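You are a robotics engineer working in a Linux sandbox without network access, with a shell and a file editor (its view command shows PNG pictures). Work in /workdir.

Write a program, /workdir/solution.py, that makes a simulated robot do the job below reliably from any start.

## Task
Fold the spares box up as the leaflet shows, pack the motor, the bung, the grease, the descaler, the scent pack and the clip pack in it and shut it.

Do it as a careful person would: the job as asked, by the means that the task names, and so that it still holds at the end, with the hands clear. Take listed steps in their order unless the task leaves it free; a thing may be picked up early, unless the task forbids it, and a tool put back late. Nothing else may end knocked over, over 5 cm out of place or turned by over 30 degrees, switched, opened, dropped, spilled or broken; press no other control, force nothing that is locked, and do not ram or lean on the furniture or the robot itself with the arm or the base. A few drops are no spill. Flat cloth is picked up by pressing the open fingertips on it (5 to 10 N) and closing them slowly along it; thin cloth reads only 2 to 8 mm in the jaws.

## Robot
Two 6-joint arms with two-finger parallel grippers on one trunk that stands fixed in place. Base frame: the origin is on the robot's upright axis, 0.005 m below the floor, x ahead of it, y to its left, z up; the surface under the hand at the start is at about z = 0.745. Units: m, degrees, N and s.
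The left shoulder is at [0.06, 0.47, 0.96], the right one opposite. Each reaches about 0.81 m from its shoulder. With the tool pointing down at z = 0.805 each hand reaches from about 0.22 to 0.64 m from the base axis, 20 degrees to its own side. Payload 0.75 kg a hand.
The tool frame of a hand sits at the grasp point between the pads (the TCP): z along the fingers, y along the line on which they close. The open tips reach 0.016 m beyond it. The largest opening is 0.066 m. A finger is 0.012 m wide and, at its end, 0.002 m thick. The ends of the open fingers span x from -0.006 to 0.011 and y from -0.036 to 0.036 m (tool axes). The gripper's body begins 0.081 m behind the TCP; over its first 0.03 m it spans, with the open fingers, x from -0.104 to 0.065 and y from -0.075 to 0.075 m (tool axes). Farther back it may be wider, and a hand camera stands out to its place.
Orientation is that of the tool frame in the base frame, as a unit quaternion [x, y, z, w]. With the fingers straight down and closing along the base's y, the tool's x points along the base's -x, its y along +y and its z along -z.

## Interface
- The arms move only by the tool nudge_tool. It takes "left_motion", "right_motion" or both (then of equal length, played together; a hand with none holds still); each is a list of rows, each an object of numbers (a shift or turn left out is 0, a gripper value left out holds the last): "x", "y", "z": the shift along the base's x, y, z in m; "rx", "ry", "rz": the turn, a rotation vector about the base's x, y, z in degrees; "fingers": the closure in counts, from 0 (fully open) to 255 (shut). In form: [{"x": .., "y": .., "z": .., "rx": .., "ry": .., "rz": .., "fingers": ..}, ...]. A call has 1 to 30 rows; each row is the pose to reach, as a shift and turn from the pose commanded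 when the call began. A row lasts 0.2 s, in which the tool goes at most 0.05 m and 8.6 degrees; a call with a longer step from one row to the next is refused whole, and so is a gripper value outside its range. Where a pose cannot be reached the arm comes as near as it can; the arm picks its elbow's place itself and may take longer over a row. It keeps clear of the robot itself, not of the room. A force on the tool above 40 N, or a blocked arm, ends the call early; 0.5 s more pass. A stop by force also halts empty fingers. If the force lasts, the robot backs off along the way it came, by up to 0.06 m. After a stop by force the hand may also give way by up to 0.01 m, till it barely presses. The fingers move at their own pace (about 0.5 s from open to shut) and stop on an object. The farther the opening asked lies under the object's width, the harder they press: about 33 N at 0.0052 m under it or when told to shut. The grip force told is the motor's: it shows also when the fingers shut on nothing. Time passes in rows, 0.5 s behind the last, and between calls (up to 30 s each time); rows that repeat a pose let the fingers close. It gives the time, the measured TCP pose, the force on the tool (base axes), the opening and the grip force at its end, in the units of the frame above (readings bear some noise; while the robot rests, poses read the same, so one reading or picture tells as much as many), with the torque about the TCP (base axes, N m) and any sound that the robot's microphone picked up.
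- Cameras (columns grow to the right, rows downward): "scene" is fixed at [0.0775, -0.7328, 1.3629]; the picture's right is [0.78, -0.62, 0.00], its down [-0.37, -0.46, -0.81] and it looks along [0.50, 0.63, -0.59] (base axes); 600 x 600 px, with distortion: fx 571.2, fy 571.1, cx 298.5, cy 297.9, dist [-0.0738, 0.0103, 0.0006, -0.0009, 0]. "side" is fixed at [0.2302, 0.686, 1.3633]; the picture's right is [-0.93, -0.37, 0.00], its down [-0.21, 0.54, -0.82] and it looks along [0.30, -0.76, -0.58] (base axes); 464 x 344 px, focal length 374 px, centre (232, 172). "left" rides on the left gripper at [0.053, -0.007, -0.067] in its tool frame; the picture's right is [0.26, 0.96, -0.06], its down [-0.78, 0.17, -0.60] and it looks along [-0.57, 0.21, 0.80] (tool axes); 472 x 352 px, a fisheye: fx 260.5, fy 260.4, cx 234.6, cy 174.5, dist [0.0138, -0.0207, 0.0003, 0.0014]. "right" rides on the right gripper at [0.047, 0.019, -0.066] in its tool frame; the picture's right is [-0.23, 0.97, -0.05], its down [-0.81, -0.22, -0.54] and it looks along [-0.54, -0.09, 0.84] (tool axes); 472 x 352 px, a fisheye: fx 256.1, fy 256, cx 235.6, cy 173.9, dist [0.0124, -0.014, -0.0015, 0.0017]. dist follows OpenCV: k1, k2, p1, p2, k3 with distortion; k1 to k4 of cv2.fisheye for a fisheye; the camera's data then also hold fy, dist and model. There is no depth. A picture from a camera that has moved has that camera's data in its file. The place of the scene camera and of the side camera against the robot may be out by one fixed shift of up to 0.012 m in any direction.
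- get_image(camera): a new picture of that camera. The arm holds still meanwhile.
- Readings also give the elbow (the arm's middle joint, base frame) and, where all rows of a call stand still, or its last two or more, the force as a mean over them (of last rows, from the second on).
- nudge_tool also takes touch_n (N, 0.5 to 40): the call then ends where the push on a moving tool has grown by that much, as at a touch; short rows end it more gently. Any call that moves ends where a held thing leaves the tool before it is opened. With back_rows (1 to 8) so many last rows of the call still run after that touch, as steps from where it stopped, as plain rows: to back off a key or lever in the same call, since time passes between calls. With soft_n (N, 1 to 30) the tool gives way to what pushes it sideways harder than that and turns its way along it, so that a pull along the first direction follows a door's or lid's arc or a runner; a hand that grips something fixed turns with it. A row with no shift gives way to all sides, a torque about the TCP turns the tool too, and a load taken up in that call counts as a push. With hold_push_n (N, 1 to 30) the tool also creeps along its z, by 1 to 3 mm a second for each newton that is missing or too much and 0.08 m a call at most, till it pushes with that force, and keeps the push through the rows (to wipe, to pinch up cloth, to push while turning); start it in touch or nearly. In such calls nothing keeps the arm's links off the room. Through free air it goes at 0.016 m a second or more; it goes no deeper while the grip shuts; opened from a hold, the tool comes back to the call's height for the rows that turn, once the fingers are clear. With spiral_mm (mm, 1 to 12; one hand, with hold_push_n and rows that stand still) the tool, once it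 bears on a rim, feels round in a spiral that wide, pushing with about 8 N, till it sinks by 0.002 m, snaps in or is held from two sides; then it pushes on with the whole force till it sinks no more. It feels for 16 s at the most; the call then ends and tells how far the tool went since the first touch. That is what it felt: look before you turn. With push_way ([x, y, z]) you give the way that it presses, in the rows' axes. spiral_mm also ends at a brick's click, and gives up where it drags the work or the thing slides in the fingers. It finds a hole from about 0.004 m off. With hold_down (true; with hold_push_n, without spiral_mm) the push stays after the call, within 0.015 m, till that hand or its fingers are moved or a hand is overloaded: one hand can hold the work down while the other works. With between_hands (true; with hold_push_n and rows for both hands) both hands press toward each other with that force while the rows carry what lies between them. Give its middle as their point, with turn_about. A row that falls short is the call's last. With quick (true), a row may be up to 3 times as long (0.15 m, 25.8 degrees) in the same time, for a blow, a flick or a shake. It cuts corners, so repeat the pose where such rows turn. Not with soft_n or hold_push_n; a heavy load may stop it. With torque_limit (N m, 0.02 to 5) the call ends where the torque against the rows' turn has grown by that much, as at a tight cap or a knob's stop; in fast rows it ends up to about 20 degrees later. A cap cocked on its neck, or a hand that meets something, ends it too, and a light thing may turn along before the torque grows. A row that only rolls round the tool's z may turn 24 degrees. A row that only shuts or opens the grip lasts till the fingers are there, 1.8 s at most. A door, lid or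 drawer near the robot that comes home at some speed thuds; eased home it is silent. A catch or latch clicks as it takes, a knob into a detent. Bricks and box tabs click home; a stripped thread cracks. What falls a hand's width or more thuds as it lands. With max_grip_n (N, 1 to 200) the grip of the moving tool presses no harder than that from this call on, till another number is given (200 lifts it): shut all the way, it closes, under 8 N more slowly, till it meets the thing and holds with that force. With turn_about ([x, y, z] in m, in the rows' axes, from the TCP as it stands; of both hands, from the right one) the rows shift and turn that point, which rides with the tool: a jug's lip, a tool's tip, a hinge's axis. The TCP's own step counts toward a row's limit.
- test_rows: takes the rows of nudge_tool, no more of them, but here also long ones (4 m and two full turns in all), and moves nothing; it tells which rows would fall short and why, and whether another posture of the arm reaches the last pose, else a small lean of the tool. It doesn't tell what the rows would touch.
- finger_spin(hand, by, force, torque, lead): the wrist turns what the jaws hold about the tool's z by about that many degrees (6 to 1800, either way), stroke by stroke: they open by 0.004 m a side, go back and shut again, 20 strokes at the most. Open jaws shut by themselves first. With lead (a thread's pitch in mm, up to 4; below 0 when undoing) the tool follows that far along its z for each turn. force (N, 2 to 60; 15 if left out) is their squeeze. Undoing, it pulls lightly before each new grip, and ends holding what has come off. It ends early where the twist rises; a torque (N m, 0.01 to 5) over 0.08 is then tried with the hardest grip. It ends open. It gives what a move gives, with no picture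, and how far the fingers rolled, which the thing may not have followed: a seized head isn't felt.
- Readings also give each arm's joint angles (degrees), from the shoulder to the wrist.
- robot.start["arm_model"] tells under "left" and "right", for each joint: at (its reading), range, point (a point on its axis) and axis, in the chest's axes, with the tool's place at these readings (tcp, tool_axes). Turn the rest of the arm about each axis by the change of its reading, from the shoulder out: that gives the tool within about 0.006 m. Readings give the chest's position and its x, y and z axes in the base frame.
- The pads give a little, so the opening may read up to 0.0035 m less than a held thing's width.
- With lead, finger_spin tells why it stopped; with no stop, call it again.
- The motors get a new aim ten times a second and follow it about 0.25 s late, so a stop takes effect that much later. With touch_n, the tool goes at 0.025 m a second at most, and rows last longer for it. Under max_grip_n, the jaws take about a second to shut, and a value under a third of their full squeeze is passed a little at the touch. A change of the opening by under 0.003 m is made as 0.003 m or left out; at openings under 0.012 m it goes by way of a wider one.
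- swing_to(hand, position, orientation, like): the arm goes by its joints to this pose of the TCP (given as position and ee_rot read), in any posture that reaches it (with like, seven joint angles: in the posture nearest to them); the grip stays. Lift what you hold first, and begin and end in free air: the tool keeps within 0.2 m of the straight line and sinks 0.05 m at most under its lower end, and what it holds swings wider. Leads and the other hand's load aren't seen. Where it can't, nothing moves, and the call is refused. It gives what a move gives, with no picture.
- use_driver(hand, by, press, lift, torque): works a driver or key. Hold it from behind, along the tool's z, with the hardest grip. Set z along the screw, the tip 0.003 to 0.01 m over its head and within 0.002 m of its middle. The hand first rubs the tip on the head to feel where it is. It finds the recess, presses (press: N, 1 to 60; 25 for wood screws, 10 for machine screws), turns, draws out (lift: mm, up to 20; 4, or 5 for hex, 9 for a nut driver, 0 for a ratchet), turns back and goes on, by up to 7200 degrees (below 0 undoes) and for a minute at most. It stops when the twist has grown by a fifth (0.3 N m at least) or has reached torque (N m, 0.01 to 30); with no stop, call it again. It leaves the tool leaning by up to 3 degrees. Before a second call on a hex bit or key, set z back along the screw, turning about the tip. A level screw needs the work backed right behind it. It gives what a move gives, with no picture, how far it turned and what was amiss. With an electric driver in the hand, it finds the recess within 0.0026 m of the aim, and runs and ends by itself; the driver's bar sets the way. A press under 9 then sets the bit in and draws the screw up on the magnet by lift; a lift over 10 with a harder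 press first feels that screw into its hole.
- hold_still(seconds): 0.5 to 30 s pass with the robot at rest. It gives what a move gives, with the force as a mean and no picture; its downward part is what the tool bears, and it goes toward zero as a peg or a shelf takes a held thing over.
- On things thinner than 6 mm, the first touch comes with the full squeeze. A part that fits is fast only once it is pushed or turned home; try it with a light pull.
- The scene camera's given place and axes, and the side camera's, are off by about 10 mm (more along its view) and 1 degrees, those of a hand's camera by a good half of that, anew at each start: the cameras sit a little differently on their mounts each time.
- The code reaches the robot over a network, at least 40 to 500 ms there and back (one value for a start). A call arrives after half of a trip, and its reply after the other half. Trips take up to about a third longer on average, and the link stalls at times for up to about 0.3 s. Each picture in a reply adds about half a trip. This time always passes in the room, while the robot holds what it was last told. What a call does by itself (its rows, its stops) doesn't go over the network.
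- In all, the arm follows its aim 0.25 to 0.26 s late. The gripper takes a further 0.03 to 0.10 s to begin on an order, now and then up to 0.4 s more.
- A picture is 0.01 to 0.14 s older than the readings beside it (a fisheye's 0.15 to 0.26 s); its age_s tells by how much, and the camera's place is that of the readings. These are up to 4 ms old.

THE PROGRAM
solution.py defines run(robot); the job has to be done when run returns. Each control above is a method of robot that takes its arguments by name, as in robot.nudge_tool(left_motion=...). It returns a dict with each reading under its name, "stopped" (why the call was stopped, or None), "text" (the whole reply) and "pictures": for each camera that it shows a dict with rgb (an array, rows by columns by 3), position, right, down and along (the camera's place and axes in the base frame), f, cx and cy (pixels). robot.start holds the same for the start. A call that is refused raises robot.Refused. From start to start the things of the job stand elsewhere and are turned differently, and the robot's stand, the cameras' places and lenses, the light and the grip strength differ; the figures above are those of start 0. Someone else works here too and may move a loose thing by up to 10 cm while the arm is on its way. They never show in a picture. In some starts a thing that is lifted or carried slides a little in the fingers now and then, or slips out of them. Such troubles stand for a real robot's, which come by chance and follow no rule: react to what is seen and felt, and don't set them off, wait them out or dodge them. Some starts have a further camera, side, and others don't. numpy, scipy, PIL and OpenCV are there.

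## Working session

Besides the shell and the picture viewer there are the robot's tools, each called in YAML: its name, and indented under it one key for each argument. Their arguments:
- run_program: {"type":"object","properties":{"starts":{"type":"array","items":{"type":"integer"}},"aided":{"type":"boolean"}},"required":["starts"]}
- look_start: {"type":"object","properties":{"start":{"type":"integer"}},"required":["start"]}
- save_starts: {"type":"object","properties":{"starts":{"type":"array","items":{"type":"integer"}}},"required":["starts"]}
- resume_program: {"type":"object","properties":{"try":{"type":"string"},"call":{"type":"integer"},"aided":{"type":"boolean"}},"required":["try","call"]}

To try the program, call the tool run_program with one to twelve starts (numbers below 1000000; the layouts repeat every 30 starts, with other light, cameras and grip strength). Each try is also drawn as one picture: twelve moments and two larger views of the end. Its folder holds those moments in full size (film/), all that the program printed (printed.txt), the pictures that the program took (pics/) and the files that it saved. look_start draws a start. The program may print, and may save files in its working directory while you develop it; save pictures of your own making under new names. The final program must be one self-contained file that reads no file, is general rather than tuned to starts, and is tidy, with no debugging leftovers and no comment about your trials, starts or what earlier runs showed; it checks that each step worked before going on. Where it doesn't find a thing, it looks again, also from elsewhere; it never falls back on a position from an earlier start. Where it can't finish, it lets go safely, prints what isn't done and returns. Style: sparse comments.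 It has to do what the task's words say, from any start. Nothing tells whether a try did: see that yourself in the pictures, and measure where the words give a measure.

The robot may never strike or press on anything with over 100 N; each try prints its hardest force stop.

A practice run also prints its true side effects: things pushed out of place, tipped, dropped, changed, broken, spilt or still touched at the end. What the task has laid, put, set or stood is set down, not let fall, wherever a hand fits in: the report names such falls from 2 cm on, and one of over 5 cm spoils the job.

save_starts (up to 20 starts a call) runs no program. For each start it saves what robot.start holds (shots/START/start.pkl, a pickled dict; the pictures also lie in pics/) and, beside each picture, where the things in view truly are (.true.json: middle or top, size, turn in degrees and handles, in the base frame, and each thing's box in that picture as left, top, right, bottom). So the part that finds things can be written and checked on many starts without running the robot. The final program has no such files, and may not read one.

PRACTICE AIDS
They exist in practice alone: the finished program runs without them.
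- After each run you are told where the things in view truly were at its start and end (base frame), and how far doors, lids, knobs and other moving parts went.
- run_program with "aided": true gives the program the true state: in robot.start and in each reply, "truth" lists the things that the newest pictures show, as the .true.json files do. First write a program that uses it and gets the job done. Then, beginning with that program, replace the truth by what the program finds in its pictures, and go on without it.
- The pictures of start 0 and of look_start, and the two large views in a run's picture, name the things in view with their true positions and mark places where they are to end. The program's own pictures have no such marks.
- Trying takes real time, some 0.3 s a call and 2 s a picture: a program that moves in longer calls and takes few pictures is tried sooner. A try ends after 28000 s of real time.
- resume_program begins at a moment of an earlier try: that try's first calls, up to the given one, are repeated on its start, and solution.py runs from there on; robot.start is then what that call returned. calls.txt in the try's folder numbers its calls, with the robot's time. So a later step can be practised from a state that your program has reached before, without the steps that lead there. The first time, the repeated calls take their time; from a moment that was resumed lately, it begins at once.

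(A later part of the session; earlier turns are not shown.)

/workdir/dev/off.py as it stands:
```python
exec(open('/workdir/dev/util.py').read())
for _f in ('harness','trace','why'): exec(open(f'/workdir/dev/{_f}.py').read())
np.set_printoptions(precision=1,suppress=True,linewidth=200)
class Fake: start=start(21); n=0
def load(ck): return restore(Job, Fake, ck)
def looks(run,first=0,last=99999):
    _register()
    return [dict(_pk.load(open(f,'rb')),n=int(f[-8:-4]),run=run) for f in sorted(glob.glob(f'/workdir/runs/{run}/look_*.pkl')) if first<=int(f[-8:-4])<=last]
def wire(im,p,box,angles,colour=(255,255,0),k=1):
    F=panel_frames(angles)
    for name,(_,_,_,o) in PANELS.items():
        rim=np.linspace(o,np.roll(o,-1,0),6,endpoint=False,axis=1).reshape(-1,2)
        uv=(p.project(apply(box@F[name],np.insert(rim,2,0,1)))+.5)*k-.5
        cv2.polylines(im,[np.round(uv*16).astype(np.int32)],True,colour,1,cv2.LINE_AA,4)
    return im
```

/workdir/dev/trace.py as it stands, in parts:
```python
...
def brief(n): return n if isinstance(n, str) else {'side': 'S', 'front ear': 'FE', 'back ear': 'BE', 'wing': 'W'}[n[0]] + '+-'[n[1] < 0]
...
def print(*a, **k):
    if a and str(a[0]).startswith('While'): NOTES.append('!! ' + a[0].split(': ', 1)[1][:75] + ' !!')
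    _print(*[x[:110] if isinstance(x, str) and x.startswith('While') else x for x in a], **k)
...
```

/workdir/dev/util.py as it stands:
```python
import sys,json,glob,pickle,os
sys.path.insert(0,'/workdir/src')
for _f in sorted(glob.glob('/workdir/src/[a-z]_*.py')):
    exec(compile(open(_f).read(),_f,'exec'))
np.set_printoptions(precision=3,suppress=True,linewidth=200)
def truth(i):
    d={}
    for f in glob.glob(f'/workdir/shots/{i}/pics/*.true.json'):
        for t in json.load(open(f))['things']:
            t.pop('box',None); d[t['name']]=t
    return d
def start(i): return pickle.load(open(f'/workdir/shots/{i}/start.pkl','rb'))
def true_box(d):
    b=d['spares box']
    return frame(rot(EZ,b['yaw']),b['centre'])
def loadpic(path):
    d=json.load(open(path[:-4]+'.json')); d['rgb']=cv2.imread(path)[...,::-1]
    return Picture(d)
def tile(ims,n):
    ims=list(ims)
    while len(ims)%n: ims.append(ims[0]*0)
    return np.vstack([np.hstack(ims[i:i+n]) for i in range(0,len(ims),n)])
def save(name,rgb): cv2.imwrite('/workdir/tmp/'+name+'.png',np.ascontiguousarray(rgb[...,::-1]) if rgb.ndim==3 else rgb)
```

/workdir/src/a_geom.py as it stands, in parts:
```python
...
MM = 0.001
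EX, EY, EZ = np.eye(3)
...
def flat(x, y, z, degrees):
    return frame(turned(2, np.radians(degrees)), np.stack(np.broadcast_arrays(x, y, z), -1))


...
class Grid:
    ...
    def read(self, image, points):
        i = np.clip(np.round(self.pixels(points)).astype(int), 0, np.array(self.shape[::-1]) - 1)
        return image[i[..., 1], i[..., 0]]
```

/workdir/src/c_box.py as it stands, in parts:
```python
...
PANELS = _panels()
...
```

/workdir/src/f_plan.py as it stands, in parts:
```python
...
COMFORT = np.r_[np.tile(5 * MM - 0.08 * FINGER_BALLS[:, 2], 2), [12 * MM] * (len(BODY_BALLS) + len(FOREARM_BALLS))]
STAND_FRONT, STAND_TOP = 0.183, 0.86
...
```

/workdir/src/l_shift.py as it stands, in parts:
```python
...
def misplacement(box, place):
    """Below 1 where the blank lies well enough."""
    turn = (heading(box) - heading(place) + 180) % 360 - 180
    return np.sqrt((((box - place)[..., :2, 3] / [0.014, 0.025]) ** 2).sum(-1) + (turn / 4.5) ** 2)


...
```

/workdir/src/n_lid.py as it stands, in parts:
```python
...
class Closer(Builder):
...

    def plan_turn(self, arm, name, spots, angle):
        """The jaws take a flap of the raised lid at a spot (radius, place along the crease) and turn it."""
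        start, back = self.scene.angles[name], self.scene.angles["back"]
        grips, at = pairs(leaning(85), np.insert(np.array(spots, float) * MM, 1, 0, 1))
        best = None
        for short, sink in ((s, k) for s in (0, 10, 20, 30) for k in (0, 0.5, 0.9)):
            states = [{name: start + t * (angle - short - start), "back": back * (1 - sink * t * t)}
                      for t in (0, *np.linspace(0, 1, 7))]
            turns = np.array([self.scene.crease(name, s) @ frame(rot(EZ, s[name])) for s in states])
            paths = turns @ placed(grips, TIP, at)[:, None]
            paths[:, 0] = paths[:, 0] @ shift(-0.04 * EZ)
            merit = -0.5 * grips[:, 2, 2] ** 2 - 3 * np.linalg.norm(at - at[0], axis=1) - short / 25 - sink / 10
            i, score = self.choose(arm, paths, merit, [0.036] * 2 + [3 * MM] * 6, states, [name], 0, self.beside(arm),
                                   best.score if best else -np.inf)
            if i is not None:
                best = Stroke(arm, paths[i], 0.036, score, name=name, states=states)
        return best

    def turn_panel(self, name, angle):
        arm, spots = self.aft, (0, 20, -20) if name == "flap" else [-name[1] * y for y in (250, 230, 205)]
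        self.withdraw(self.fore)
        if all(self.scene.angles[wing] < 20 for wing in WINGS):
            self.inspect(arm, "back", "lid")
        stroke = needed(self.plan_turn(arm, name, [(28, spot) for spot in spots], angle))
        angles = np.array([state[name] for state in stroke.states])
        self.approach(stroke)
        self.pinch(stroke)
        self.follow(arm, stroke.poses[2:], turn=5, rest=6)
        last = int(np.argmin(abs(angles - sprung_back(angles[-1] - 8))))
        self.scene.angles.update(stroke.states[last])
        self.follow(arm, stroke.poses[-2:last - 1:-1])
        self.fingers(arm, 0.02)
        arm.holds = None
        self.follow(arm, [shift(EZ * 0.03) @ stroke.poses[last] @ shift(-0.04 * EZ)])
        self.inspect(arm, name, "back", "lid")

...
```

View /workdir/tmp/a.png

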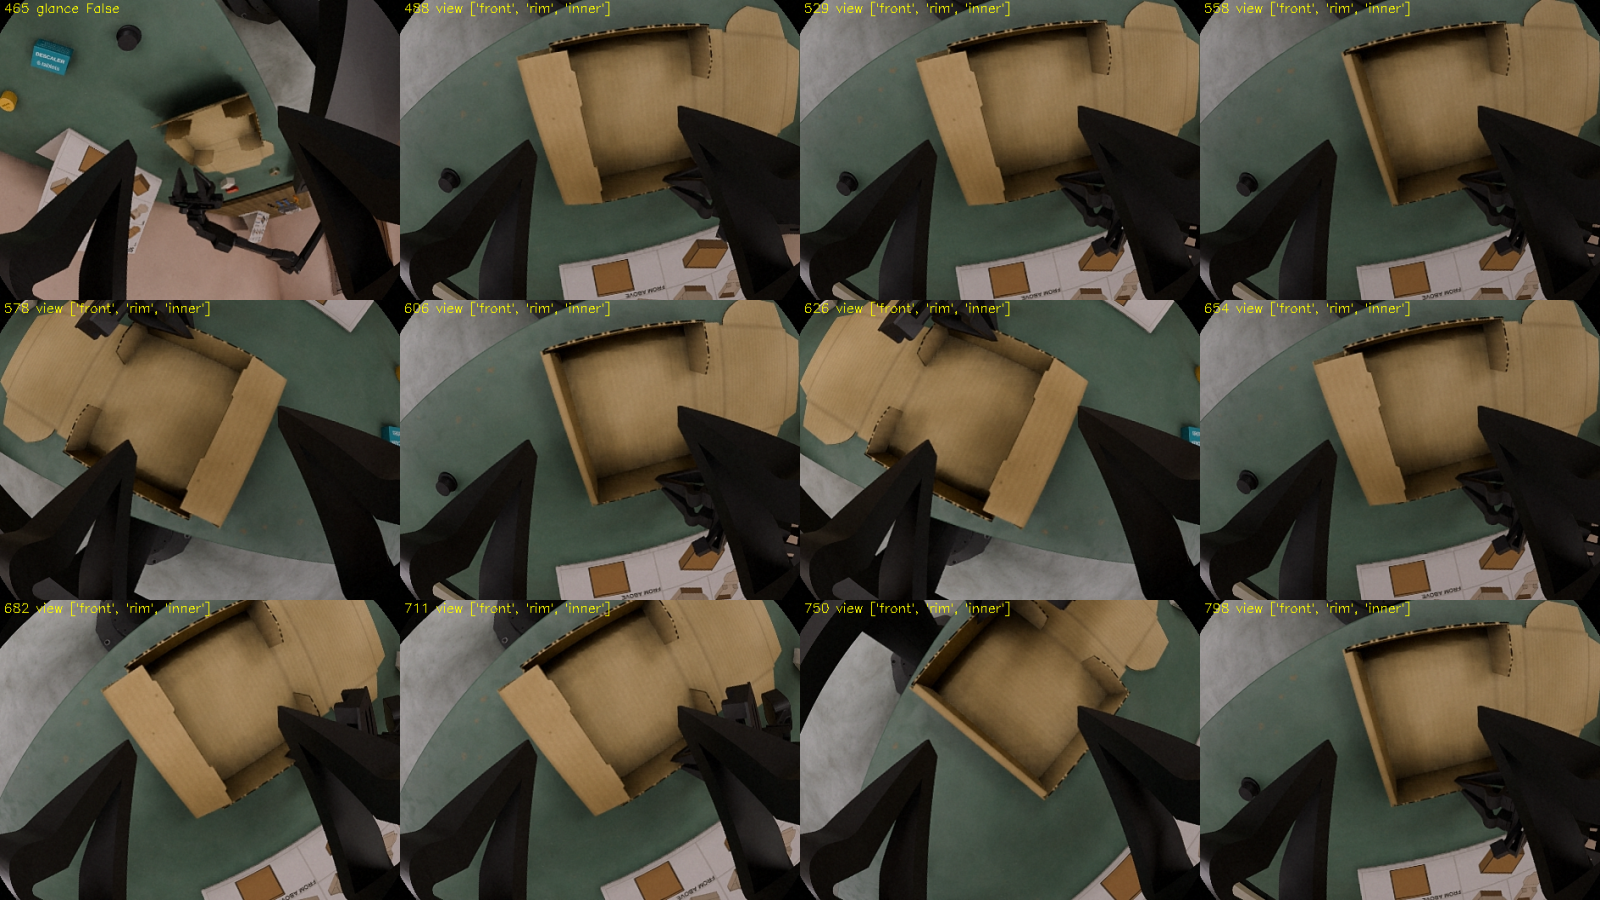

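```bash
cd /workdir; wc -l runs/086_start*/calls.txt runs/094_start*/calls.txt | head -17 | awk '{printf "%s %s; ",$1,substr($2,15,3)}'; echo; cat dev/harness.py dev/trace.py; (timeout 550 python3 dev/dry.py 21:385,-5,-1 21:390,-5,-1 21:425,-5,-1 21:405,20,-3 > tmp/d1.txt 2>&1 & timeout 550 python3 dev/dry.py 21:405,-45,-3 21:405,-15,4 21:405,-15,-10 21:392,-15,-7 > tmp/d2.txt 2>&1; wait); cut -c1-700 tmp/d1.txt tmp/d2.txt
```

```text
797 113; 711 114; 808 115; 725 116; 652 117; 636 118; 703 119; 715 120; 673 135; 727 136; 730 137; 699 138; 694 139; 713 140; 712 141; 680 142; 11375 ; 
import pickle as _pk, time as _time, traceback as _tb


class Logged:
    def __init__(self, robot):
        self._r = robot; self.start = robot.start; self.Refused = robot.Refused
        self.log = [('start', {}, self._strip(robot.start))]; self.truth = {}; self.n = 0
        self._note(robot.start)

    def _strip(self, r):
        r = dict(r); r['pictures'] = {c: {k: v for k, v in p.items() if k != 'rgb'} for c, p in r.get('pictures', {}).items()}
        return r

    def _note(self, r):
        if r.get('pictures'):
            self.fresh = {t['name'].replace('spares box ', ''): t for t in r.get('truth') or []}
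            self.truth.update(self.fresh)

    def __getattr__(self, name):
        f = getattr(self._r, name)
        def g(**kw):
            self.n += 1
            try:
                r = f(**kw)
            except self.Refused as e:
                self.log.append((name, kw, {'refused': str(e)})); print('REFUSED', self.n, name, e); raise
            self.log.append((name, kw, self._strip(r))); self._note(r)
            return r
        return g


def run(robot):
    r = Logged(robot); t = _time.time()
    np.set_printoptions(precision=1, suppress=True, linewidth=200)
    try:
        experiment(r)
    except Exception:
        print(''.join(l for l in _tb.format_exc().splitlines(True)[7:] if '^^' not in l and '~~' not in l))
    finally:
        _pk.dump(r.log, open('log.pkl', 'wb'))
        print('real time', round(_time.time() - t))


import sys as _sys, types as _types


def _register():
    m = _sys.modules.setdefault('devstate', _types.ModuleType('devstate'))
    for k, v in list(globals().items()):
        if isinstance(v, type) and v.__module__ in (__name__, 'devstate'):
            v.__module__ = 'devstate'; setattr(m, k, v)


def checkpoint(job, name, quiet=False):
    _register()
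    robot = job.robot
    _pk.dump(({k: v for k, v in job.__dict__.items() if k not in ('robot', 'reply')}, robot.base + robot.n), open(f'ck_{name}.pkl', 'wb'))
    if not quiet: print('CHECKPOINT', name, 'call', robot.base + robot.n)


def restore(cls, robot, path):
    _register()
    job = cls.__new__(cls)
    state, robot.base = _pk.load(open('/workdir/runs/' + path, 'rb'))
    job.__dict__.update(state); job.robot = robot; job.reply = robot.start
    return job


Logged.base = 0


def truth_line(job, cams=('scene',), tag=''):
    seen = {}
    for c in cams:
        job.robot.get_image(camera=c); seen.update(job.robot.fresh)
    b = seen.get('spares box')
    B = job.scene.box
    short = lambda k: ''.join(w[0].upper() if i < len(k.split()) - 1 else w for i, w in enumerate(k.split()))
    print(tag, '#%d' % (job.robot.base + job.robot.n), 'box', b and ((np.array(b['centre']) - B[:3, 3]) * 1000, round(b['yaw'] - np.degrees(np.arctan2(B[1, 0], B[0, 0]))), b['tilt']).__repr__().replace('array', '').replace(' ', ''),
          ' '.join('%s=%.0f' % (short(k), t['now']) for k, t in sorted(seen.items()) if 'now' in t and abs(t['now']) > 0.5 and not (abs(t['now'] - 90) < 2.1 and 'lid' not in k and 'back wall' not in k and getattr(job, 'terse', 0))))
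    return seen


def sync_truth(job, seen, offset=(-0.4, 5.6, 1.4)):
    """Aided only: set the scene from the truth."""
    b = seen.get('spares box')
    if b:
        job.scene.box = frame(rot(EZ, b['yaw'] - 0.7), np.array(b['centre']) - np.array(offset) * MM)
    names = {'front wall': 'front', 'wall top': 'rim', 'inner wall': 'inner', 'back wall': 'back', 'lid': 'lid', 'lid flap': 'flap'}
    for w, s in (('left', -1), ('right', 1)):
        names.update({w + ' side': ('side', s), w + ' front ear': ('front ear', s), w + ' back ear': ('back ear', s), w + ' lid wing': ('wing', s)})
    for k, t in seen.items():
        if k in names: job.scene.angles[names[k]] = t['now']
NAMES = {'front wall': 'front', 'wall top': 'rim', 'inner wall': 'inner', 'back wall': 'back', 'lid': 'lid', 'lid flap': 'flap'}
for _w, _s in (('left', -1), ('right', 1)):
    NAMES.update({_w + ' side': ('side', _s), _w + ' front ear': ('front ear', _s), _w + ' back ear': ('back ear', _s), _w + ' lid wing': ('wing', _s)})
def brief(n): return n if isinstance(n, str) else {'side': 'S', 'front ear': 'FE', 'back ear': 'BE', 'wing': 'W'}[n[0]] + '+-'[n[1] < 0]
LOUD = []; NOTES = []; SHOWN = {}; STOP = []
_look = Rig.look
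def _recorded_look(job, arm):
    seen = {}
    if job.robot.truth and {'inspect'} & {f.name for f in _tb.extract_stack()}:
        for c in {'scene', 'side'} & set(job.cameras):
            job.robot.get_image(camera=c); seen.update(job.robot.fresh)
    p = _look(job, arm)
    job.robot.fresh = {**seen, **job.robot.fresh}
    n = job.robot.base + job.robot.n
    _register()
    _pk.dump(dict(picture=p, truth=job.robot.fresh, all=dict(job.robot.truth), scene=job.scene, arms=job.arms, G=getattr(job, 'G', None),
                  stack=[f.name for f in _tb.extract_stack()][-7:-1], names=getattr(job, 'inspecting', None)), open('look_%04d.pkl' % n, 'wb'))
    return p
Rig.look = _recorded_look
_inspect = Tracker.inspect
def _traced_inspect(job, arm, *names, **k):
    job.inspecting = names; return _inspect(job, arm, *names, **k)
Tracker.inspect = _traced_inspect
_begin = Folder.begin
def _traced_begin(job, s, exact=False):
    NOTES.append('%s%.1f' % (s.arm.hand[0].upper(), s.score)); _begin(job, s, exact)
Folder.begin = _traced_begin
def true_pose(job):
    b = job.robot.truth['spares box']; return flat(*b['centre'], b['yaw'])
class Halt(Exception): pass
_attempt = Job.attempt
def _traced_act(job, action, *args):
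    n = job.robot.base + job.robot.n
    checkpoint(job, n, True)
    if action.__name__ in STOP or _time.time() > DEADLINE[0]: print('halt at', n); raise Halt
    NOTES.clear()
    tag = '#%d %s %s' % (n, action.__name__, ' '.join('%.0f' % a if isinstance(a, (int, float)) else brief(getattr(a, 'name', getattr(a, 'hand', a))) for a in args))
    try:
        return _attempt(job, action, *args)
    finally:
        tr = job.robot.truth; out = []
        if tr and not hasattr(job, 'G') and job.place is not None: job.G = job.scene.box @ inv(true_pose(job))
        for k, name in NAMES.items():
            a, t = job.scene.angles[name], tr[k]['now'] if k in tr else job.scene.angles[name]
            if max(abs(a - SHOWN.get(name, (0, 0))[0]), abs(t - SHOWN.get(name, (0, 0))[1])) > 2.5:
                SHOWN[name] = a, t; out.append('%s=%.0f' % (brief(name), a) + ('(%.0f)' % t if abs(a - t) > 1.5 else ''))
        if job.scene.box is not None:
            B = job.scene.box; out.insert(0, '[%.0f %.0f %.0f]' % (*B[:2, 3] / MM, heading(B)))
            if hasattr(job, 'G') and 'spares box' in tr:
                D = inv(job.G @ true_pose(job)) @ B
                if np.linalg.norm(D[:2, 3]) > 2 * MM or abs(heading(D)) > 1.3: out.insert(1, 'ERR[%.0f %.0f %.0f]' % (*D[:2, 3] / MM, heading(D)))
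        _print(tag, *NOTES, *out, file=open('trace.txt', 'a'))
        if LOUD: print(tag, *NOTES, *out)
Job.attempt = _traced_act
_print = print
def print(*a, **k):
    if a and str(a[0]).startswith('While'): NOTES.append('!! ' + a[0].split(': ', 1)[1][:75] + ' !!')
    _print(*[x[:110] if isinstance(x, str) and x.startswith('While') else x for x in a], **k)
_read_box = read_box
def read_box(sights, *a):
    r = _read_box(sights, *a)
    if r[2] < 0.88: NOTES.append('f%.2f' % r[2])
    return r
DEADLINE = [1e18]
def go(robot, ck=None, stop=(), minutes=45, prepare=lambda job: None):
    LOUD[:] = [1] * bool(ck); STOP[:] = stop; DEADLINE[0] = _time.time() + minutes * 60
    if isinstance(ck, list):
        ck = min(ck, key=lambda c: sum(abs(a.q - joints_of(robot.start, h)).sum() for h, a in restore(Job, robot, c).arms.items()))
    job = restore(Job, robot, ck) if ck else Job(robot)
    job.cameras = getattr(job, 'cameras', list(robot.start['pictures']) if not ck else ['scene'])
    prepare(job)
    try:
        print('DONE' if job.work() else 'NOT DONE'); Job.attempt = _attempt; job.stand_back()
    except Halt: pass
    finally: print('end call', robot.base + robot.n, 'sim', job.reply['time_s'])
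    return job
WATCH = []
_send = Rig.send
def _watched_send(job, aims, openings=None, **o):
    _send(job, aims, openings, **o)
    st = [f.name for f in _tb.extract_stack()]
    if WATCH and any(w in st for w in WATCH) and 'travel' not in st and 'settle' not in st:
        job.robot.get_image(camera='scene'); out = []
        for k, name in NAMES.items():
            if k in job.robot.fresh and abs(job.robot.fresh[k]['now'] - SEEN.get(name, 0)) > 1:
                SEEN[name] = job.robot.fresh[k]['now']; out.append('%s=%.0f' % (brief(name), SEEN[name]))
        arm = next(iter(aims)); D = inv(job.scene.box) @ job.G @ true_pose(job)
        print('   ', job.robot.base + job.robot.n, arm.hand[0], st[-2], 'o%.0f g%.0f' % (arm.opening / MM, job.reply[arm.hand + '_gripper_force']), '[%.0f %.0f %.0f]' % (*D[:2, 3] / MM, heading(D)), *out)
SEEN = {}
Rig.send = _watched_send
_check_packed = Finder.check_packed
def _traced_packed(job, arm, thing):
    planned = thing.pose; r = _check_packed(job, arm, thing); B = inv(job.scene.box)
    a, b = (B @ planned)[:2, 3] / MM, (B @ thing.pose)[:2, 3] / MM
    NOTES.append('(%.0f %.0f)' % tuple(a) + ('%+.0f%+.0f' % tuple(b - a) if r else ' !! unseen !!') + ' lee%.0f' % (leeway(thing, B @ thing.pose) / MM))
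    tr = job.robot.truth
    if thing.name in tr and 'spares box' in tr: NOTES.append('true%+.0f%+.0f' % tuple(apply(inv(true_pose(job)), np.array(tr[thing.name]['centre']))[:2] / MM - a))
    return r
Finder.check_packed = _traced_packed
== 21:385,-5,-1 x385/385 miss 0: | 13 s cpu, 1154 s sim
== 21:390,-5,-1 x390/390 miss 0: | 13 s cpu, 1158 s sim
== 21:425,-5,-1 x425/425 miss 0: crimp(side,1) L-1.9; packscentpack L-2.1; | 14 s cpu, 1144 s sim
== 21:405,20,-3 x405/405 miss 0: roll_front L-0.5 R-0.2 posturer-0.1; | 13 s cpu, 1143 s sim
== 21:405,-45,-3 x405/405 miss 0: packscentpack L-2.9; crimp(wing,1) L-2.5; | 14 s cpu, 1171 s sim
== 21:405,-15,4 x405/405 miss 0: packscentpack L-1.7; | 13 s cpu, 1160 s sim
== 21:405,-15,-10 x405/405 miss 0: roll_front L-3.6 R-0.2; packscentpack L-2.4; turn_panel(wing,1) L-1.7; | 14 s cpu, 1174 s sim
== 21:392,-15,-7 x392/392 miss 0: packscentpack L-1.8; | 14 s cpu, 1184 s sim
```

```bash
cd /workdir && cat > dev/room.py <<'P'
exec(open('/workdir/dev/off.py').read())
job=load('095_start115/ck_1008.pkl'); sc=job.scene; z=sc.box[2,3]
print({brief(k):round(v) for k,v in sc.angles.items()})
name=('wing',-1); spots=[(28,y) for y in (250,230,205)]
for back in (35,30):
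  sc.angles.update(back=back,lid=0); sc.angles[name]=0
  for y,yaw in ((10,2),(10,0),(10,5),(-20,2),(30,2),(0,-5)):
    row=[]
    for x in (378,382,386,390,394,398,404,412,420):
        sc.box=flat(x*MM,y*MM,z,yaw); s=job.plan_turn(job.aft,name,spots,125)
        row.append('%5s/%.1f'%('%.1f'%s.score if s else '-',misplacement(sc.box,job.place)))
    print(back,y,yaw,*row)
P
python3 dev/room.py; (timeout 500 python3 dev/dry.py 21:380,5,0 21:388,12,4 21:395,12,7 21:400,38,2 > tmp/d1.txt 2>&1 & timeout 500 python3 dev/dry.py 21:380,-5,180 21:388,-12,176 21:395,-12,173 21:420,10,3 > tmp/d2.txt 2>&1; wait); cut -c1-400 tmp/d1.txt tmp/d2.txt
```

```text
{'bottom': 0, 'front': 90, 'rim': 90, 'inner': 90, 'back': 35, 'lid': -5, 'flap': -2, 'S-': 90, 'FE-': 89, 'BE-': 92, 'W-': 2, 'S+': 89, 'FE+': 89, 'BE+': 90, 'W+': 58}
35 10 2  -3.6/1.7  -3.0/1.4  -2.7/1.2  -2.5/0.9  -2.4/0.7  -2.1/0.6  -1.8/0.7  -1.6/1.0  -1.5/1.5
35 10 0  -2.4/1.6  -2.4/1.3  -2.1/1.1  -1.9/0.8  -1.8/0.6  -1.6/0.4  -1.5/0.5  -1.4/0.9  -1.4/1.5
35 10 5     -/2.0     -/1.7     -/1.5  -4.0/1.4  -3.1/1.3  -2.4/1.2  -2.2/1.2  -2.1/1.5  -1.9/1.9
35 -20 2  -2.6/1.8  -2.4/1.6  -1.8/1.4  -1.7/1.2  -2.1/1.0  -2.1/0.9  -1.9/1.0  -1.5/1.3  -1.5/1.7
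35 30 2  -3.6/2.0  -3.0/1.8  -2.7/1.6  -2.4/1.5  -2.4/1.3  -2.1/1.3  -1.8/1.3  -1.6/1.5  -1.5/1.9
35 0 -5  -1.3/1.9  -1.3/1.7  -1.3/1.5  -1.3/1.3  -1.3/1.2  -1.3/1.1  -1.3/1.1  -1.2/1.4  -1.2/1.8
30 10 2     -/1.7     -/1.4  -3.8/1.2  -2.9/0.9  -2.7/0.7  -2.5/0.6  -2.4/0.7  -1.8/1.0  -1.8/1.5
30 10 0  -2.9/1.6  -2.7/1.3  -2.4/1.1  -2.4/0.8  -2.2/0.6  -2.0/0.4  -1.7/0.5  -1.5/0.9  -1.4/1.5
30 10 5     -/2.0     -/1.7     -/1.5     -/1.4     -/1.3     -/1.2  -3.4/1.2  -2.7/1.5  -2.5/1.9
30 -20 2     -/1.8     -/1.6     -/1.4     -/1.2  -3.0/1.0  -3.0/0.9  -2.5/1.0  -2.1/1.3  -1.8/1.7
30 30 2     -/2.0     -/1.8  -3.7/1.6  -2.9/1.5  -2.7/1.3  -2.4/1.3  -2.4/1.3  -1.8/1.5  -1.7/1.9
30 0 -5  -1.7/1.9  -1.4/1.7  -1.3/1.5  -1.3/1.3  -1.3/1.2  -1.3/1.1  -1.3/1.1  -1.1/1.4  -0.9/1.8
== 21:380,5,0 x380/380 miss 0: | 14 s cpu, 1160 s sim
== 21:388,12,4 x388/388 miss 0: | 14 s cpu, 1152 s sim
== 21:395,12,7 x395/395 miss 0: crimp(wing,1) L-1.5 posturel-0.3 posturel-0.4 posturel-0.4; | 14 s cpu, 1143 s sim
== 21:400,38,2 x400/400 miss 0: roll_front L-0.4 R-0.5 posturer-0.6 posturer-0.6; | 15 s cpu, 1191 s sim
== 21:380,-5,180 x380/380 miss 0: | 15 s cpu, 1193 s sim
== 21:388,-12,176 x388/388 miss 0: | 14 s cpu, 1188 s sim
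== 21:395,-12,173 x395/395 miss 0: crimp(wing,-1) R-1.5 posturer-0.3 posturer-0.4 posturer-0.4; | 14 s cpu, 1181 s sim
== 21:420,10,3 x420/420 miss 0: draw_side(side,1) L-0.8 R-1.7; roll_front L-0.5 R-0.3 posturer-0.2; packscentpack L-1.9; | 15 s cpu, 1203 s sim
```

```bash
cd /workdir && python3 - <<'P'
import glob,re,numpy as np,collections
D=collections.defaultdict(list)
for d in sorted(sum([glob.glob('/workdir/runs/%s_start*'%r) for r in ('070','071','073','083','085','093','095')],[])):
    try: L=open(d+'/trace.txt').readlines()
    except: continue
    for l in L:
        w=l.split(); s=[float(x) for x in re.findall(r' [LR](-?\d+\.\d)',l)]
        k=' '.join(w[1:3]) if w[1] in('crimp','turn_panel') else w[1]
        if s: D[k].append(min(s))
        if 'no room' in l and '095_start115' not in d: print(d[-12:],l.strip()[:110])
        if w[1]=='drag_box' and int(w[0][1:])>330: print(d[-12:],l.strip()[:110])
for k,v in D.items(): print('%-16s n=%3d median %.1f worst'%(k,len(v),np.median(v)),sorted(v)[:8])
P
cat >> dev/room.py <<'P'
P
cat dev/why.py | head -30; sed -n 60,127p src/j_strokes.py
```

```text
/070_start45 #349 roll_front  !! there is no room for the hand !! [412 4 -3] S-=85
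/070_start45 #358 roll_front  !! there is no room for the hand !! [412 4 -3]
/070_start45 #363 roll_front  !! there is no room for the hand !! [412 4 -3]
/070_start45 #368 roll_front  !! there is no room for the hand !! [412 5 -3]
/070_start45 #373 roll_front  !! there is no room for the hand !! [412 4 -3]
/070_start45 #378 roll_front  !! there is no room for the hand !! [412 4 -3]
/070_start45 #383 roll_front  !! there is no room for the hand !! [413 4 -3]
/070_start45 #388 roll_front  !! there is no room for the hand !! [413 4 -3]
/070_start45 #393 roll_front  !! there is no room for the hand !! [413 4 -3]
/070_start45 #398 roll_front  !! there is no room for the hand !! [413 5 -3]
/070_start45 #403 roll_front  !! there is no room for the hand !! [413 4 -3]
/070_start45 #408 roll_front  !! there is no room for the hand !! [412 4 -3]
/070_start45 #413 roll_front  !! there is no room for the hand !! [413 4 -3]
/070_start45 #418 roll_front  !! there is no room for the hand !! [413 5 -3]
/073_start89 #779 shut_lid  !! there is no room for the hand !! [458 -203 15]
/073_start89 #785 shut_lid  !! there is no room for the hand !! [457 -203 14]
/073_start89 #790 shut_lid  !! there is no room for the hand !! [458 -203 14]
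/073_start89 #795 shut_lid  !! there is no room for the hand !! [457 -203 14]
/073_start89 #800 shut_lid  !! there is no room for the hand !! [458 -203 14]
/073_start89 #805 shut_lid  !! there is no room for the hand !! [458 -203 14]
/073_start89 #810 shut_lid  !! there is no room for the hand !! [458 -203 14]
/073_start89 #815 shut_lid  !! there is no room for the hand !! [458 -203 14]
/073_start96 #646 drag_box  L-0.0 [402 -0 0]
set_aside        n=105 median 0.0 worst [-0.2, -0.2, -0.1, -0.1, -0.1, -0.1, -0.1, -0.1]
push_blank       n=147 median -0.2 worst [-2.4, -2.4, -2.3, -2.3, -2.2, -2.1, -2.0, -1.9]
lift_side        n=205 median -0.7 worst [-1.4, -1.4, -1.2, -1.2, -1.2, -1.1, -1.0, -1.0]
draw_side        n=100 median -0.9 worst [-1.5, -1.4, -1.3, -1.2, -1.2, -1.2, -1.2, -1.1]
crimp S-         n=101 median -0.6 worst [-1.6, -1.4, -1.0, -1.0, -0.9, -0.9, -0.9, -0.8]
crimp S+         n=100 median -0.9 worst [-2.3, -2.0, -2.0, -1.8, -1.8, -1.7, -1.6, -1.6]
turn_ear         n=200 median -0.7 worst [-0.9, -0.9, -0.9, -0.9, -0.9, -0.9, -0.9, -0.9]
crease_ear       n=200 median -0.3 worst [-1.7, -1.3, -1.2, -1.1, -1.1, -1.0, -1.0, -1.0]
raise_front      n= 51 median -0.5 worst [-1.1, -0.8, -0.8, -0.8, -0.8, -0.8, -0.8, -0.8]
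roll_front       n= 62 median -1.0 worst [-7.1, -7.0, -4.0, -3.0, -2.6, -2.4, -1.9, -1.9]
lock_front       n= 46 median -0.3 worst [-0.3, -0.3, -0.3, -0.3, -0.3, -0.3, -0.3, -0.3]
raise_back       n= 62 median 0.0 worst [-0.4, -0.4, -0.4, -0.3, -0.3, -0.3, -0.3, -0.3]
pack             n=329 median -0.5 worst [-8.0, -4.6, -4.0, -4.0, -4.0, -4.0, -4.0, -3.4]
turn_panel W+    n= 48 median -0.9 worst [-2.7, -2.2, -1.7, -1.2, -1.1, -1.1, -1.0, -1.0]
turn_panel W-    n= 48 median -2.3 worst [-3.4, -3.4, -3.3, -3.1, -2.9, -2.7, -2.7, -2.7]
turn_panel flap  n= 48 median -0.2 worst [-0.3, -0.3, -0.3, -0.3, -0.2, -0.2, -0.2, -0.2]
crimp W+         n= 50 median -0.2 worst [-0.2, -0.2, -0.2, -0.2, -0.2, -0.2, -0.2, -0.2]
crimp W-         n= 52 median 0.0 worst [-0.2, -0.2, -0.0, -0.0, -0.0, -0.0, -0.0, -0.0]
lift_lid         n= 49 median -1.2 worst [-1.3, -1.3, -1.3, -1.3, -1.3, -1.3, -1.3, -1.3]
shut_lid         n= 50 median -0.3 worst [-0.9, -0.9, -0.4, -0.4, -0.4, -0.4, -0.4, -0.4]
drag_box         n= 10 median 0.0 worst [-0.0, -0.0, -0.0, -0.0, -0.0, -0.0, -0.0, -0.0]
press_lid        n=  2 median 0.0 worst [-0.0, -0.0]
_choose=Mover.choose
def explain(self, arm, paths, merit, opening, states=None, touched=(), finger=0, avoid=None, floor=-np.inf):
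    r=_choose(self, arm, paths, merit, opening, states, touched, finger, avoid, floor)
    if not len(paths): print('  why: no paths'); return r
    q, spare = arm.solve(paths, arm.solve(paths[:, paths.shape[1] // 2])[0][:, None]); pm=posture_margin(q, spare)
    i=r[0] if r[0] is not None else np.argmax(np.minimum(pm.min(1),0.5)*10+merit)
    print('  why',r,'merit %.1f'%merit[i],'posture',pm[i],np.degrees(q[i,pm[i].argmin()]).round())
    names=['table','stand',*self.scene.blocks,*PANELS,*self.scene.things]
    for k in range(paths.shape[1]):
        b=arm_balls(arm,q[i,k],np.broadcast_to(opening,paths.shape[1])[k])
        g=np.array([self.scene.gaps(*b,states and states[k],touched,finger,[m for m in names if m!=n]) for n in names]+([(ball_gaps(*b,*avoid)-12*MM)*COMFORT/(25*MM)] if avoid else []))/COMFORT
        a,c=np.unravel_index(g.argmin(),g.shape)
        if g.min()<0.7: print('     step',k,getattr((names+['other arm'])[a],'name',(names+['other arm'])[a]),'ball',c,round(g.min(),2))
    return r
def why(on=True): Mover.choose=explain if on else _choose
class Folder(Tracker):
    """Holding the card down, prying panels off the table and bending them."""

    def begin(self, stroke, exact=False):
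        self.travel(stroke.arm, stroke.poses[0], stroke.opening, exact, stroke.route[0])

    def approach(self, stroke, exact=False):
        """Begin a stroke on the loose box, and make sure with the other hand's camera that it is still there."""
        self.begin(stroke, exact)
        self.confirm(self.other(stroke.arm))

    def plan_hold(self, arm, spots, strokes=()):
        """Fingertips on one of the spots of the bottom, clear of the other hand's strokes."""
        spots = np.insert(np.array(spots, float), 2, HALF_CARD, 1) * MM
        R = self.reachable(arm, apply(self.scene.box, spots.mean(0)))
        R, spots = pairs(R[R[:, 2, 2] < -0.6], spots)
        down = placed(R, lowest(R, finger_edges(0, 0)[0]), apply(self.scene.box, spots))
        merit = R[:, 2, 2] - 8 * np.linalg.norm(spots - spots[0], axis=1)
        states = [{}] + [state for stroke in strokes for state in stroke.states[::-2]]
        avoid = (np.vstack([s.balls[0] for s in strokes]), strokes[0].balls[1]) if strokes else None
        i, score = self.choose(arm, np.stack([shift(EZ * 0.015) @ down] + [down] * len(states), 1), merit, 0,
                               [{}] + states, ("table", "bottom"), 0, avoid)
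        return i is not None and Stroke(arm, np.array([shift(EZ * 0.015) @ down[i], down[i]]), 0, score)

    def hold(self, stroke, force):
        self.approach(stroke)
        stroke.arm.holds = "bottom"
        self.follow(stroke.arm, stroke.poses[1:], step=0.006, rest=0)
        self.lean(stroke.arm, -EZ * force, 0.3)

    def plan_pinch(self, arm, name, panels, spots, opening, avoid=None, motion=np.eye(4)):
        """The jaws take a wall by its faces at a spot (radius, depth, place along the crease) and set it upright."""
        grips, at = pairs(leaning(75), np.array(spots) * MM)
        rest = self.scene.angles[name]
        paths = self.scene.crease(name) @ frame(turned(2, np.radians([rest, rest, 90]))) @ frame(grips, at)[:, None]
        paths[:, 0] = shift(0.045 * EZ) @ paths[:, 0]
        merit = (np.minimum(0, 10 * posture_margin(*arm.solve(motion @ paths[:, 1])) - 5)
                 - 0.5 * grips[:, 2, 2] ** 2 - 10 * np.linalg.norm(at - at[0], axis=1))
        i, score = self.choose(arm, paths, merit, [opening, opening, 3 * MM], [{}, {}, {name: 90}], panels, 0, avoid)
        return i is not None and Stroke(arm, paths[i], opening, score, name=name)

    def pinch(self, stroke, thinnest=1 * MM, thickest=5 * MM):
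        arm = stroke.arm
        self.follow(arm, stroke.poses[1:2])
        arm.holds = stroke.name
        self.fingers(arm, 0, max_grip_n=200)
        if not thinnest < arm.opening < thickest:
            raise Trouble("the jaws missed the card")

    def let_go(self, arm):
        held, arm.holds = arm.holds, None
        if held:
            self.follow(arm, [arm.tool()], rest=0)
            if held != "bottom":
                self.fingers(arm, arm.opening + 0.02)
            self.follow(arm, [shift(EZ * (0.015 if held == "bottom" else 0.045)) @ arm.tool()], rest=0)

    def back_off(self, arm):
        """Get a hand clear wherever its stroke was broken off."""
        if arm.holds or self.clearance(arm, [arm.q], arm.opening)[0] > 0.015:
            return self.let_go(arm)
        self.follow(arm, [arm.tool()], opening=min(MAX_OPENING, arm.opening + 0.025) * (arm.asked > 0))
        self.draw_back(arm)

    def withdraw(self, arm):
        self.let_go(arm)
        self.park(arm)
```

```bash
cd /workdir && cat > dev/room2.py <<'P'
exec(open('/workdir/dev/off.py').read())
job=load('095_start115/ck_1008.pkl'); sc=job.scene; z=sc.box[2,3]
name=('wing',-1); print(np.round(PANELS[name][3]))
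sc.angles.update(back=31,lid=0); sc.angles[name]=0
for ys in ((250,230,205),(190,),(205,),(230,),(250,),(265,)):
    row=[]
    for x,yaw in ((380,2),(390,5),(398,3),(400,0)):
        sc.box=flat(x*MM,10*MM,z,yaw); s=job.plan_turn(job.aft,name,[(28,y) for y in ys],125)
        row.append('%12s'%('%.1f/%d/%d'%(s.score,s.states[-1][name],s.states[-1]['back']) if s else '-'))
    print(ys,*row)
sc.box=flat(398*MM,10*MM,z,3); why()
import io,contextlib
b=io.StringIO()
with contextlib.redirect_stdout(b): job.plan_turn(job.aft,name,[(28,y) for y in (250,230,205)],125)
print('  why'.join(b.getvalue().split('  why')[2::3]))
P
python3 dev/room2.py
```

```text
[[-0.  0.]
 [-0.  0.]
 [-0.  0.]
 [-0.  0.]
 [-0.  0.]
 [-0.  0.]
 [-0.  0.]]
(250, 230, 205)            -            -   -2.5/95/31  -1.8/105/31
(190,)            -            -            -            -
(205,)            -            -            -            -
(230,)            -            -            -  -2.0/105/31
(250,)            -            -   -2.5/95/31  -1.8/105/31
(265,)            -            -   -2.5/95/31  -1.6/125/31
 (None, -inf) merit -0.1 posture [1.2 1.2 2.3 2.9 3.1 3.  2.5 1.5] [-99.  47. 133.  79.  92. -57.]
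     step 0 stand ball 47 -7.87
     step 1 stand ball 52 -6.56
     step 2 stand ball 47 -3.87
     step 3 stand ball 32 -2.3
  why (None, np.float64(-3.570082561336691)) merit -0.5 posture [1.2 1.2 2.2 2.8 3.1 3.1 2.8 2.3] [-99.  47. 133.  79.  92. -57.]
     step 0 stand ball 47 -7.87
     step 1 stand ball 52 -6.56
     step 2 stand ball 47 -3.99
     step 3 stand ball 32 -2.88
     step 4 stand ball 32 -0.02
  why (None, np.float64(-2.9518951989445306)) merit -0.9 posture [1.2 1.2 2.1 2.7 3.  3.1 3.  2.6] [-99.  47. 133.  79.  92. -57.]
     step 0 stand ball 47 -7.87
     step 1 stand ball 52 -6.56
     step 2 stand ball 47 -4.09
     step 3 stand ball 32 -3.24
     step 4 stand ball 32 -0.82
  why (None, np.float64(-2.497083942022762)) merit -1.2 posture [1.2 1.2 2.1 2.6 3.  3.2 3.1 2.9] [-99.  47. 133.  79.  92. -57.]
     step 0 stand ball 47 -7.87
     step 1 stand ball 52 -6.56
     step 2 stand ball 47 -4.19
     step 3 stand ball 32 -3.35
     step 4 stand ball 32 -1.66
     step 5 stand ball 32 0.47
```

```bash
cd /workdir && cat > dev/room2.py <<'P'
exec(open('/workdir/dev/off.py').read())
job=load('095_start115/ck_1008.pkl'); sc=job.scene; z=sc.box[2,3]
name=('wing',-1); print(np.round(np.array(PANELS[name][3])/MM).tolist(), STAND_FRONT, COMFORT)
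sc.angles.update(back=31,lid=0); sc.angles[name]=0
sc.box=flat(398*MM,10*MM,z,3); why()
import io,contextlib
b=io.StringIO()
with contextlib.redirect_stdout(b): s=job.plan_turn(job.aft,name,[(28,y) for y in (250,230,205)],125)
print('  why'.join(x for x in b.getvalue().split('  why') if 'None' not in x)); why(False)
src=open('/workdir/src/n_lid.py').read(); import textwrap
base=textwrap.dedent(src[src.index('    def plan_turn'):src.index('    def turn_panel')])
def trial(tag,code,spots):
    exec(code,globals()); row=[]
    for x,y,yaw in ((380,10,2),(390,10,5),(398,10,5),(390,-20,2),(398,10,3),(400,0,0)):
        sc.box=flat(x*MM,y*MM,z,yaw); s=plan_turn(job,job.aft,name,spots,125)
        row.append('%12s'%('%.1f/%d/%d'%(s.score,s.states[-1][name],s.states[-1]['back']) if s else '-'))
    print('%-12s'%tag,*row)
S=[(28,y) for y in (250,230,205)]
trial('base',base,S)
trial('appr30',base.replace('-0.04 * EZ','-0.028 * EZ'),S)
trial('r20',base,[(20,y) for y in (250,230,205)])
trial('r20 260',base,[(20,y) for y in (260,230,205)])
P
python3 dev/room2.py
```

```text
[[-87.0, 280.0], [-130.0, 262.0], [-130.0, 187.0], [-123.0, 171.0], [-114.0, 155.0], [-102.0, 143.0], [-87.0, 137.0]] 0.183 [0. 0. 0. 0. 0. 0. 0. 0. 0. 0. 0. 0. 0. 0. 0. 0. 0. 0. 0. 0. 0. 0. 0. 0. 0. 0. 0. 0. 0. 0. 0. 0. 0. 0. 0. 0. 0. 0. 0. 0. 0. 0. 0. 0. 0. 0. 0. 0. 0. 0. 0. 0. 0. 0. 0. 0. 0. 0. 0.]
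  why (np.int64(12), np.float64(-3.570082561336691)) merit -0.9 posture [0.6 1.  1.1 1.3 1.6 1.9 2.3 2.6] [ -14.    8.  164. -119.   58.   93.]
     step 0 stand ball 45 0.1
     step 1 stand ball 45 0.02
     step 7 flap ball 28 0.42
  why (np.int64(6), np.float64(-2.9518951989445306)) merit -1.3 posture [0.9 1.2 1.2 1.4 1.6 1.8 2.1 2.3] [ -10.    8.  160. -107.   57.   85.]
     step 0 stand ball 45 0.66
     step 1 stand ball 45 0.58
     step 7 flap ball 28 0.22
  why (np.int64(6), np.float64(-2.497083942022762)) merit -1.7 posture [0.9 1.2 1.2 1.3 1.5 1.7 1.9 2.2] [ -10.    8.  160. -107.   57.   85.]
     step 0 stand ball 45 0.66
     step 1 stand ball 45 0.58
     step 7 flap ball 28 0.58

base                    -            -            -  -3.0/105/31   -2.5/95/31  -1.8/105/31
appr30                  -            -            -  -3.0/105/31   -2.8/95/31  -1.8/105/31
r20                     -            -            -            -            -  -2.2/105/31
r20 260                 -            -            -            -   -3.1/95/31  -2.1/105/31
```

```bash
cd /workdir && diff -rq src src_old10 | grep -v pycache; grep -n "no room\|NoRoom\|cramped" src/*.py; grep -n "self.random" src/*.py | head -5; grep -n "raise Trouble\|except " src/*.py | cut -c1-150
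```

```text
Files src/k_pack.py and src_old10/k_pack.py differ
Files src/m_walls.py and src_old10/m_walls.py differ
src/f_plan.py:209:        """Leave a cramped place upward or backward, whichever is freer."""
src/j_strokes.py:46:        raise Trouble("there is no room for the hand")
src/j_strokes.py:288:            cramped = np.maximum(0, floor - places[:, 1, 2]) / lead
src/j_strokes.py:289:            places[:, :2, 2] += cramped[:, None] * lead
src/j_strokes.py:292:            flaws = 0.6 * (slant[:, 2] ** 2 + slant[:, -1] ** 2) + 3 * upright * (slant[:, 2:5] ** 2).mean(1) + cramped ** 2
src/j_strokes.py:293:            i, score = self.choose(arm, paths, np.where(cramped < 0.9, -flaws - 0.1 * abs(finger), -np.inf), opening, states,
src/f_plan.py:125:        self.random = np.random.default_rng(0)
src/f_plan.py:181:            ends = [moved(q, *self.random.uniform(0, [0.2, 0.15])) for q in (arm.q, goal)]
src/f_plan.py:183:                q[0] += self.random.normal(0, 0.12)
src/f_plan.py:184:            middle = moved(sum(ends) / 2, *self.random.uniform(0, [0.1, 0.15]))
src/g_survey.py:75:            target = apply(self.scene.box, [0, 0.06, 0]) + self.random.normal(0, [0.04, 0.07, 0])
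src/d_arms.py:184:            except self.robot.Refused as refusal:
src/d_arms.py:199:                raise Trouble(why)
src/f_plan.py:205:            raise Trouble("no clear way for the %s arm" % arm.hand)
src/f_plan.py:219:            raise Trouble("a place is out of the %s arm's reach" % arm.hand)
src/f_plan.py:227:            except FellShort:
src/f_plan.py:233:            raise Trouble("the %s arm did not get to its place" % arm.hand)
src/g_survey.py:93:            raise Trouble("the box cannot be viewed")
src/g_survey.py:120:                raise Trouble("the %s camera did not make out the flat box" % arm.hand)
src/g_survey.py:123:            raise Trouble("the views of the flat box do not agree")
src/g_survey.py:194:            raise Trouble("the table was not made out")
src/h_things.py:151:            raise Trouble("the flat box was not found")
src/i_track.py:204:        raise Trouble("the box was not made out")
src/i_track.py:216:            raise Trouble("the box is not where it was")
src/j_strokes.py:46:        raise Trouble("there is no room for the hand")
src/j_strokes.py:107:            raise Trouble("the jaws missed the card")
src/j_strokes.py:195:            raise Trouble("the finger slid over the card")
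src/j_strokes.py:253:            raise Trouble("the finger did not get under the side wall")
src/k_pack.py:101:            raise Trouble("the %s is not where it was" % thing.name)
src/k_pack.py:106:            raise Trouble("the jaws missed the " + thing.name)
src/k_pack.py:119:            raise Trouble("the %s has left the jaws" % thing.name)
src/k_pack.py:149:            raise Trouble("the %s is not where it was" % thing.name)
src/n_lid.py:142:            raise Trouble("the lid does not go down")
src/z_job.py:112:        except Exception as trouble:
```

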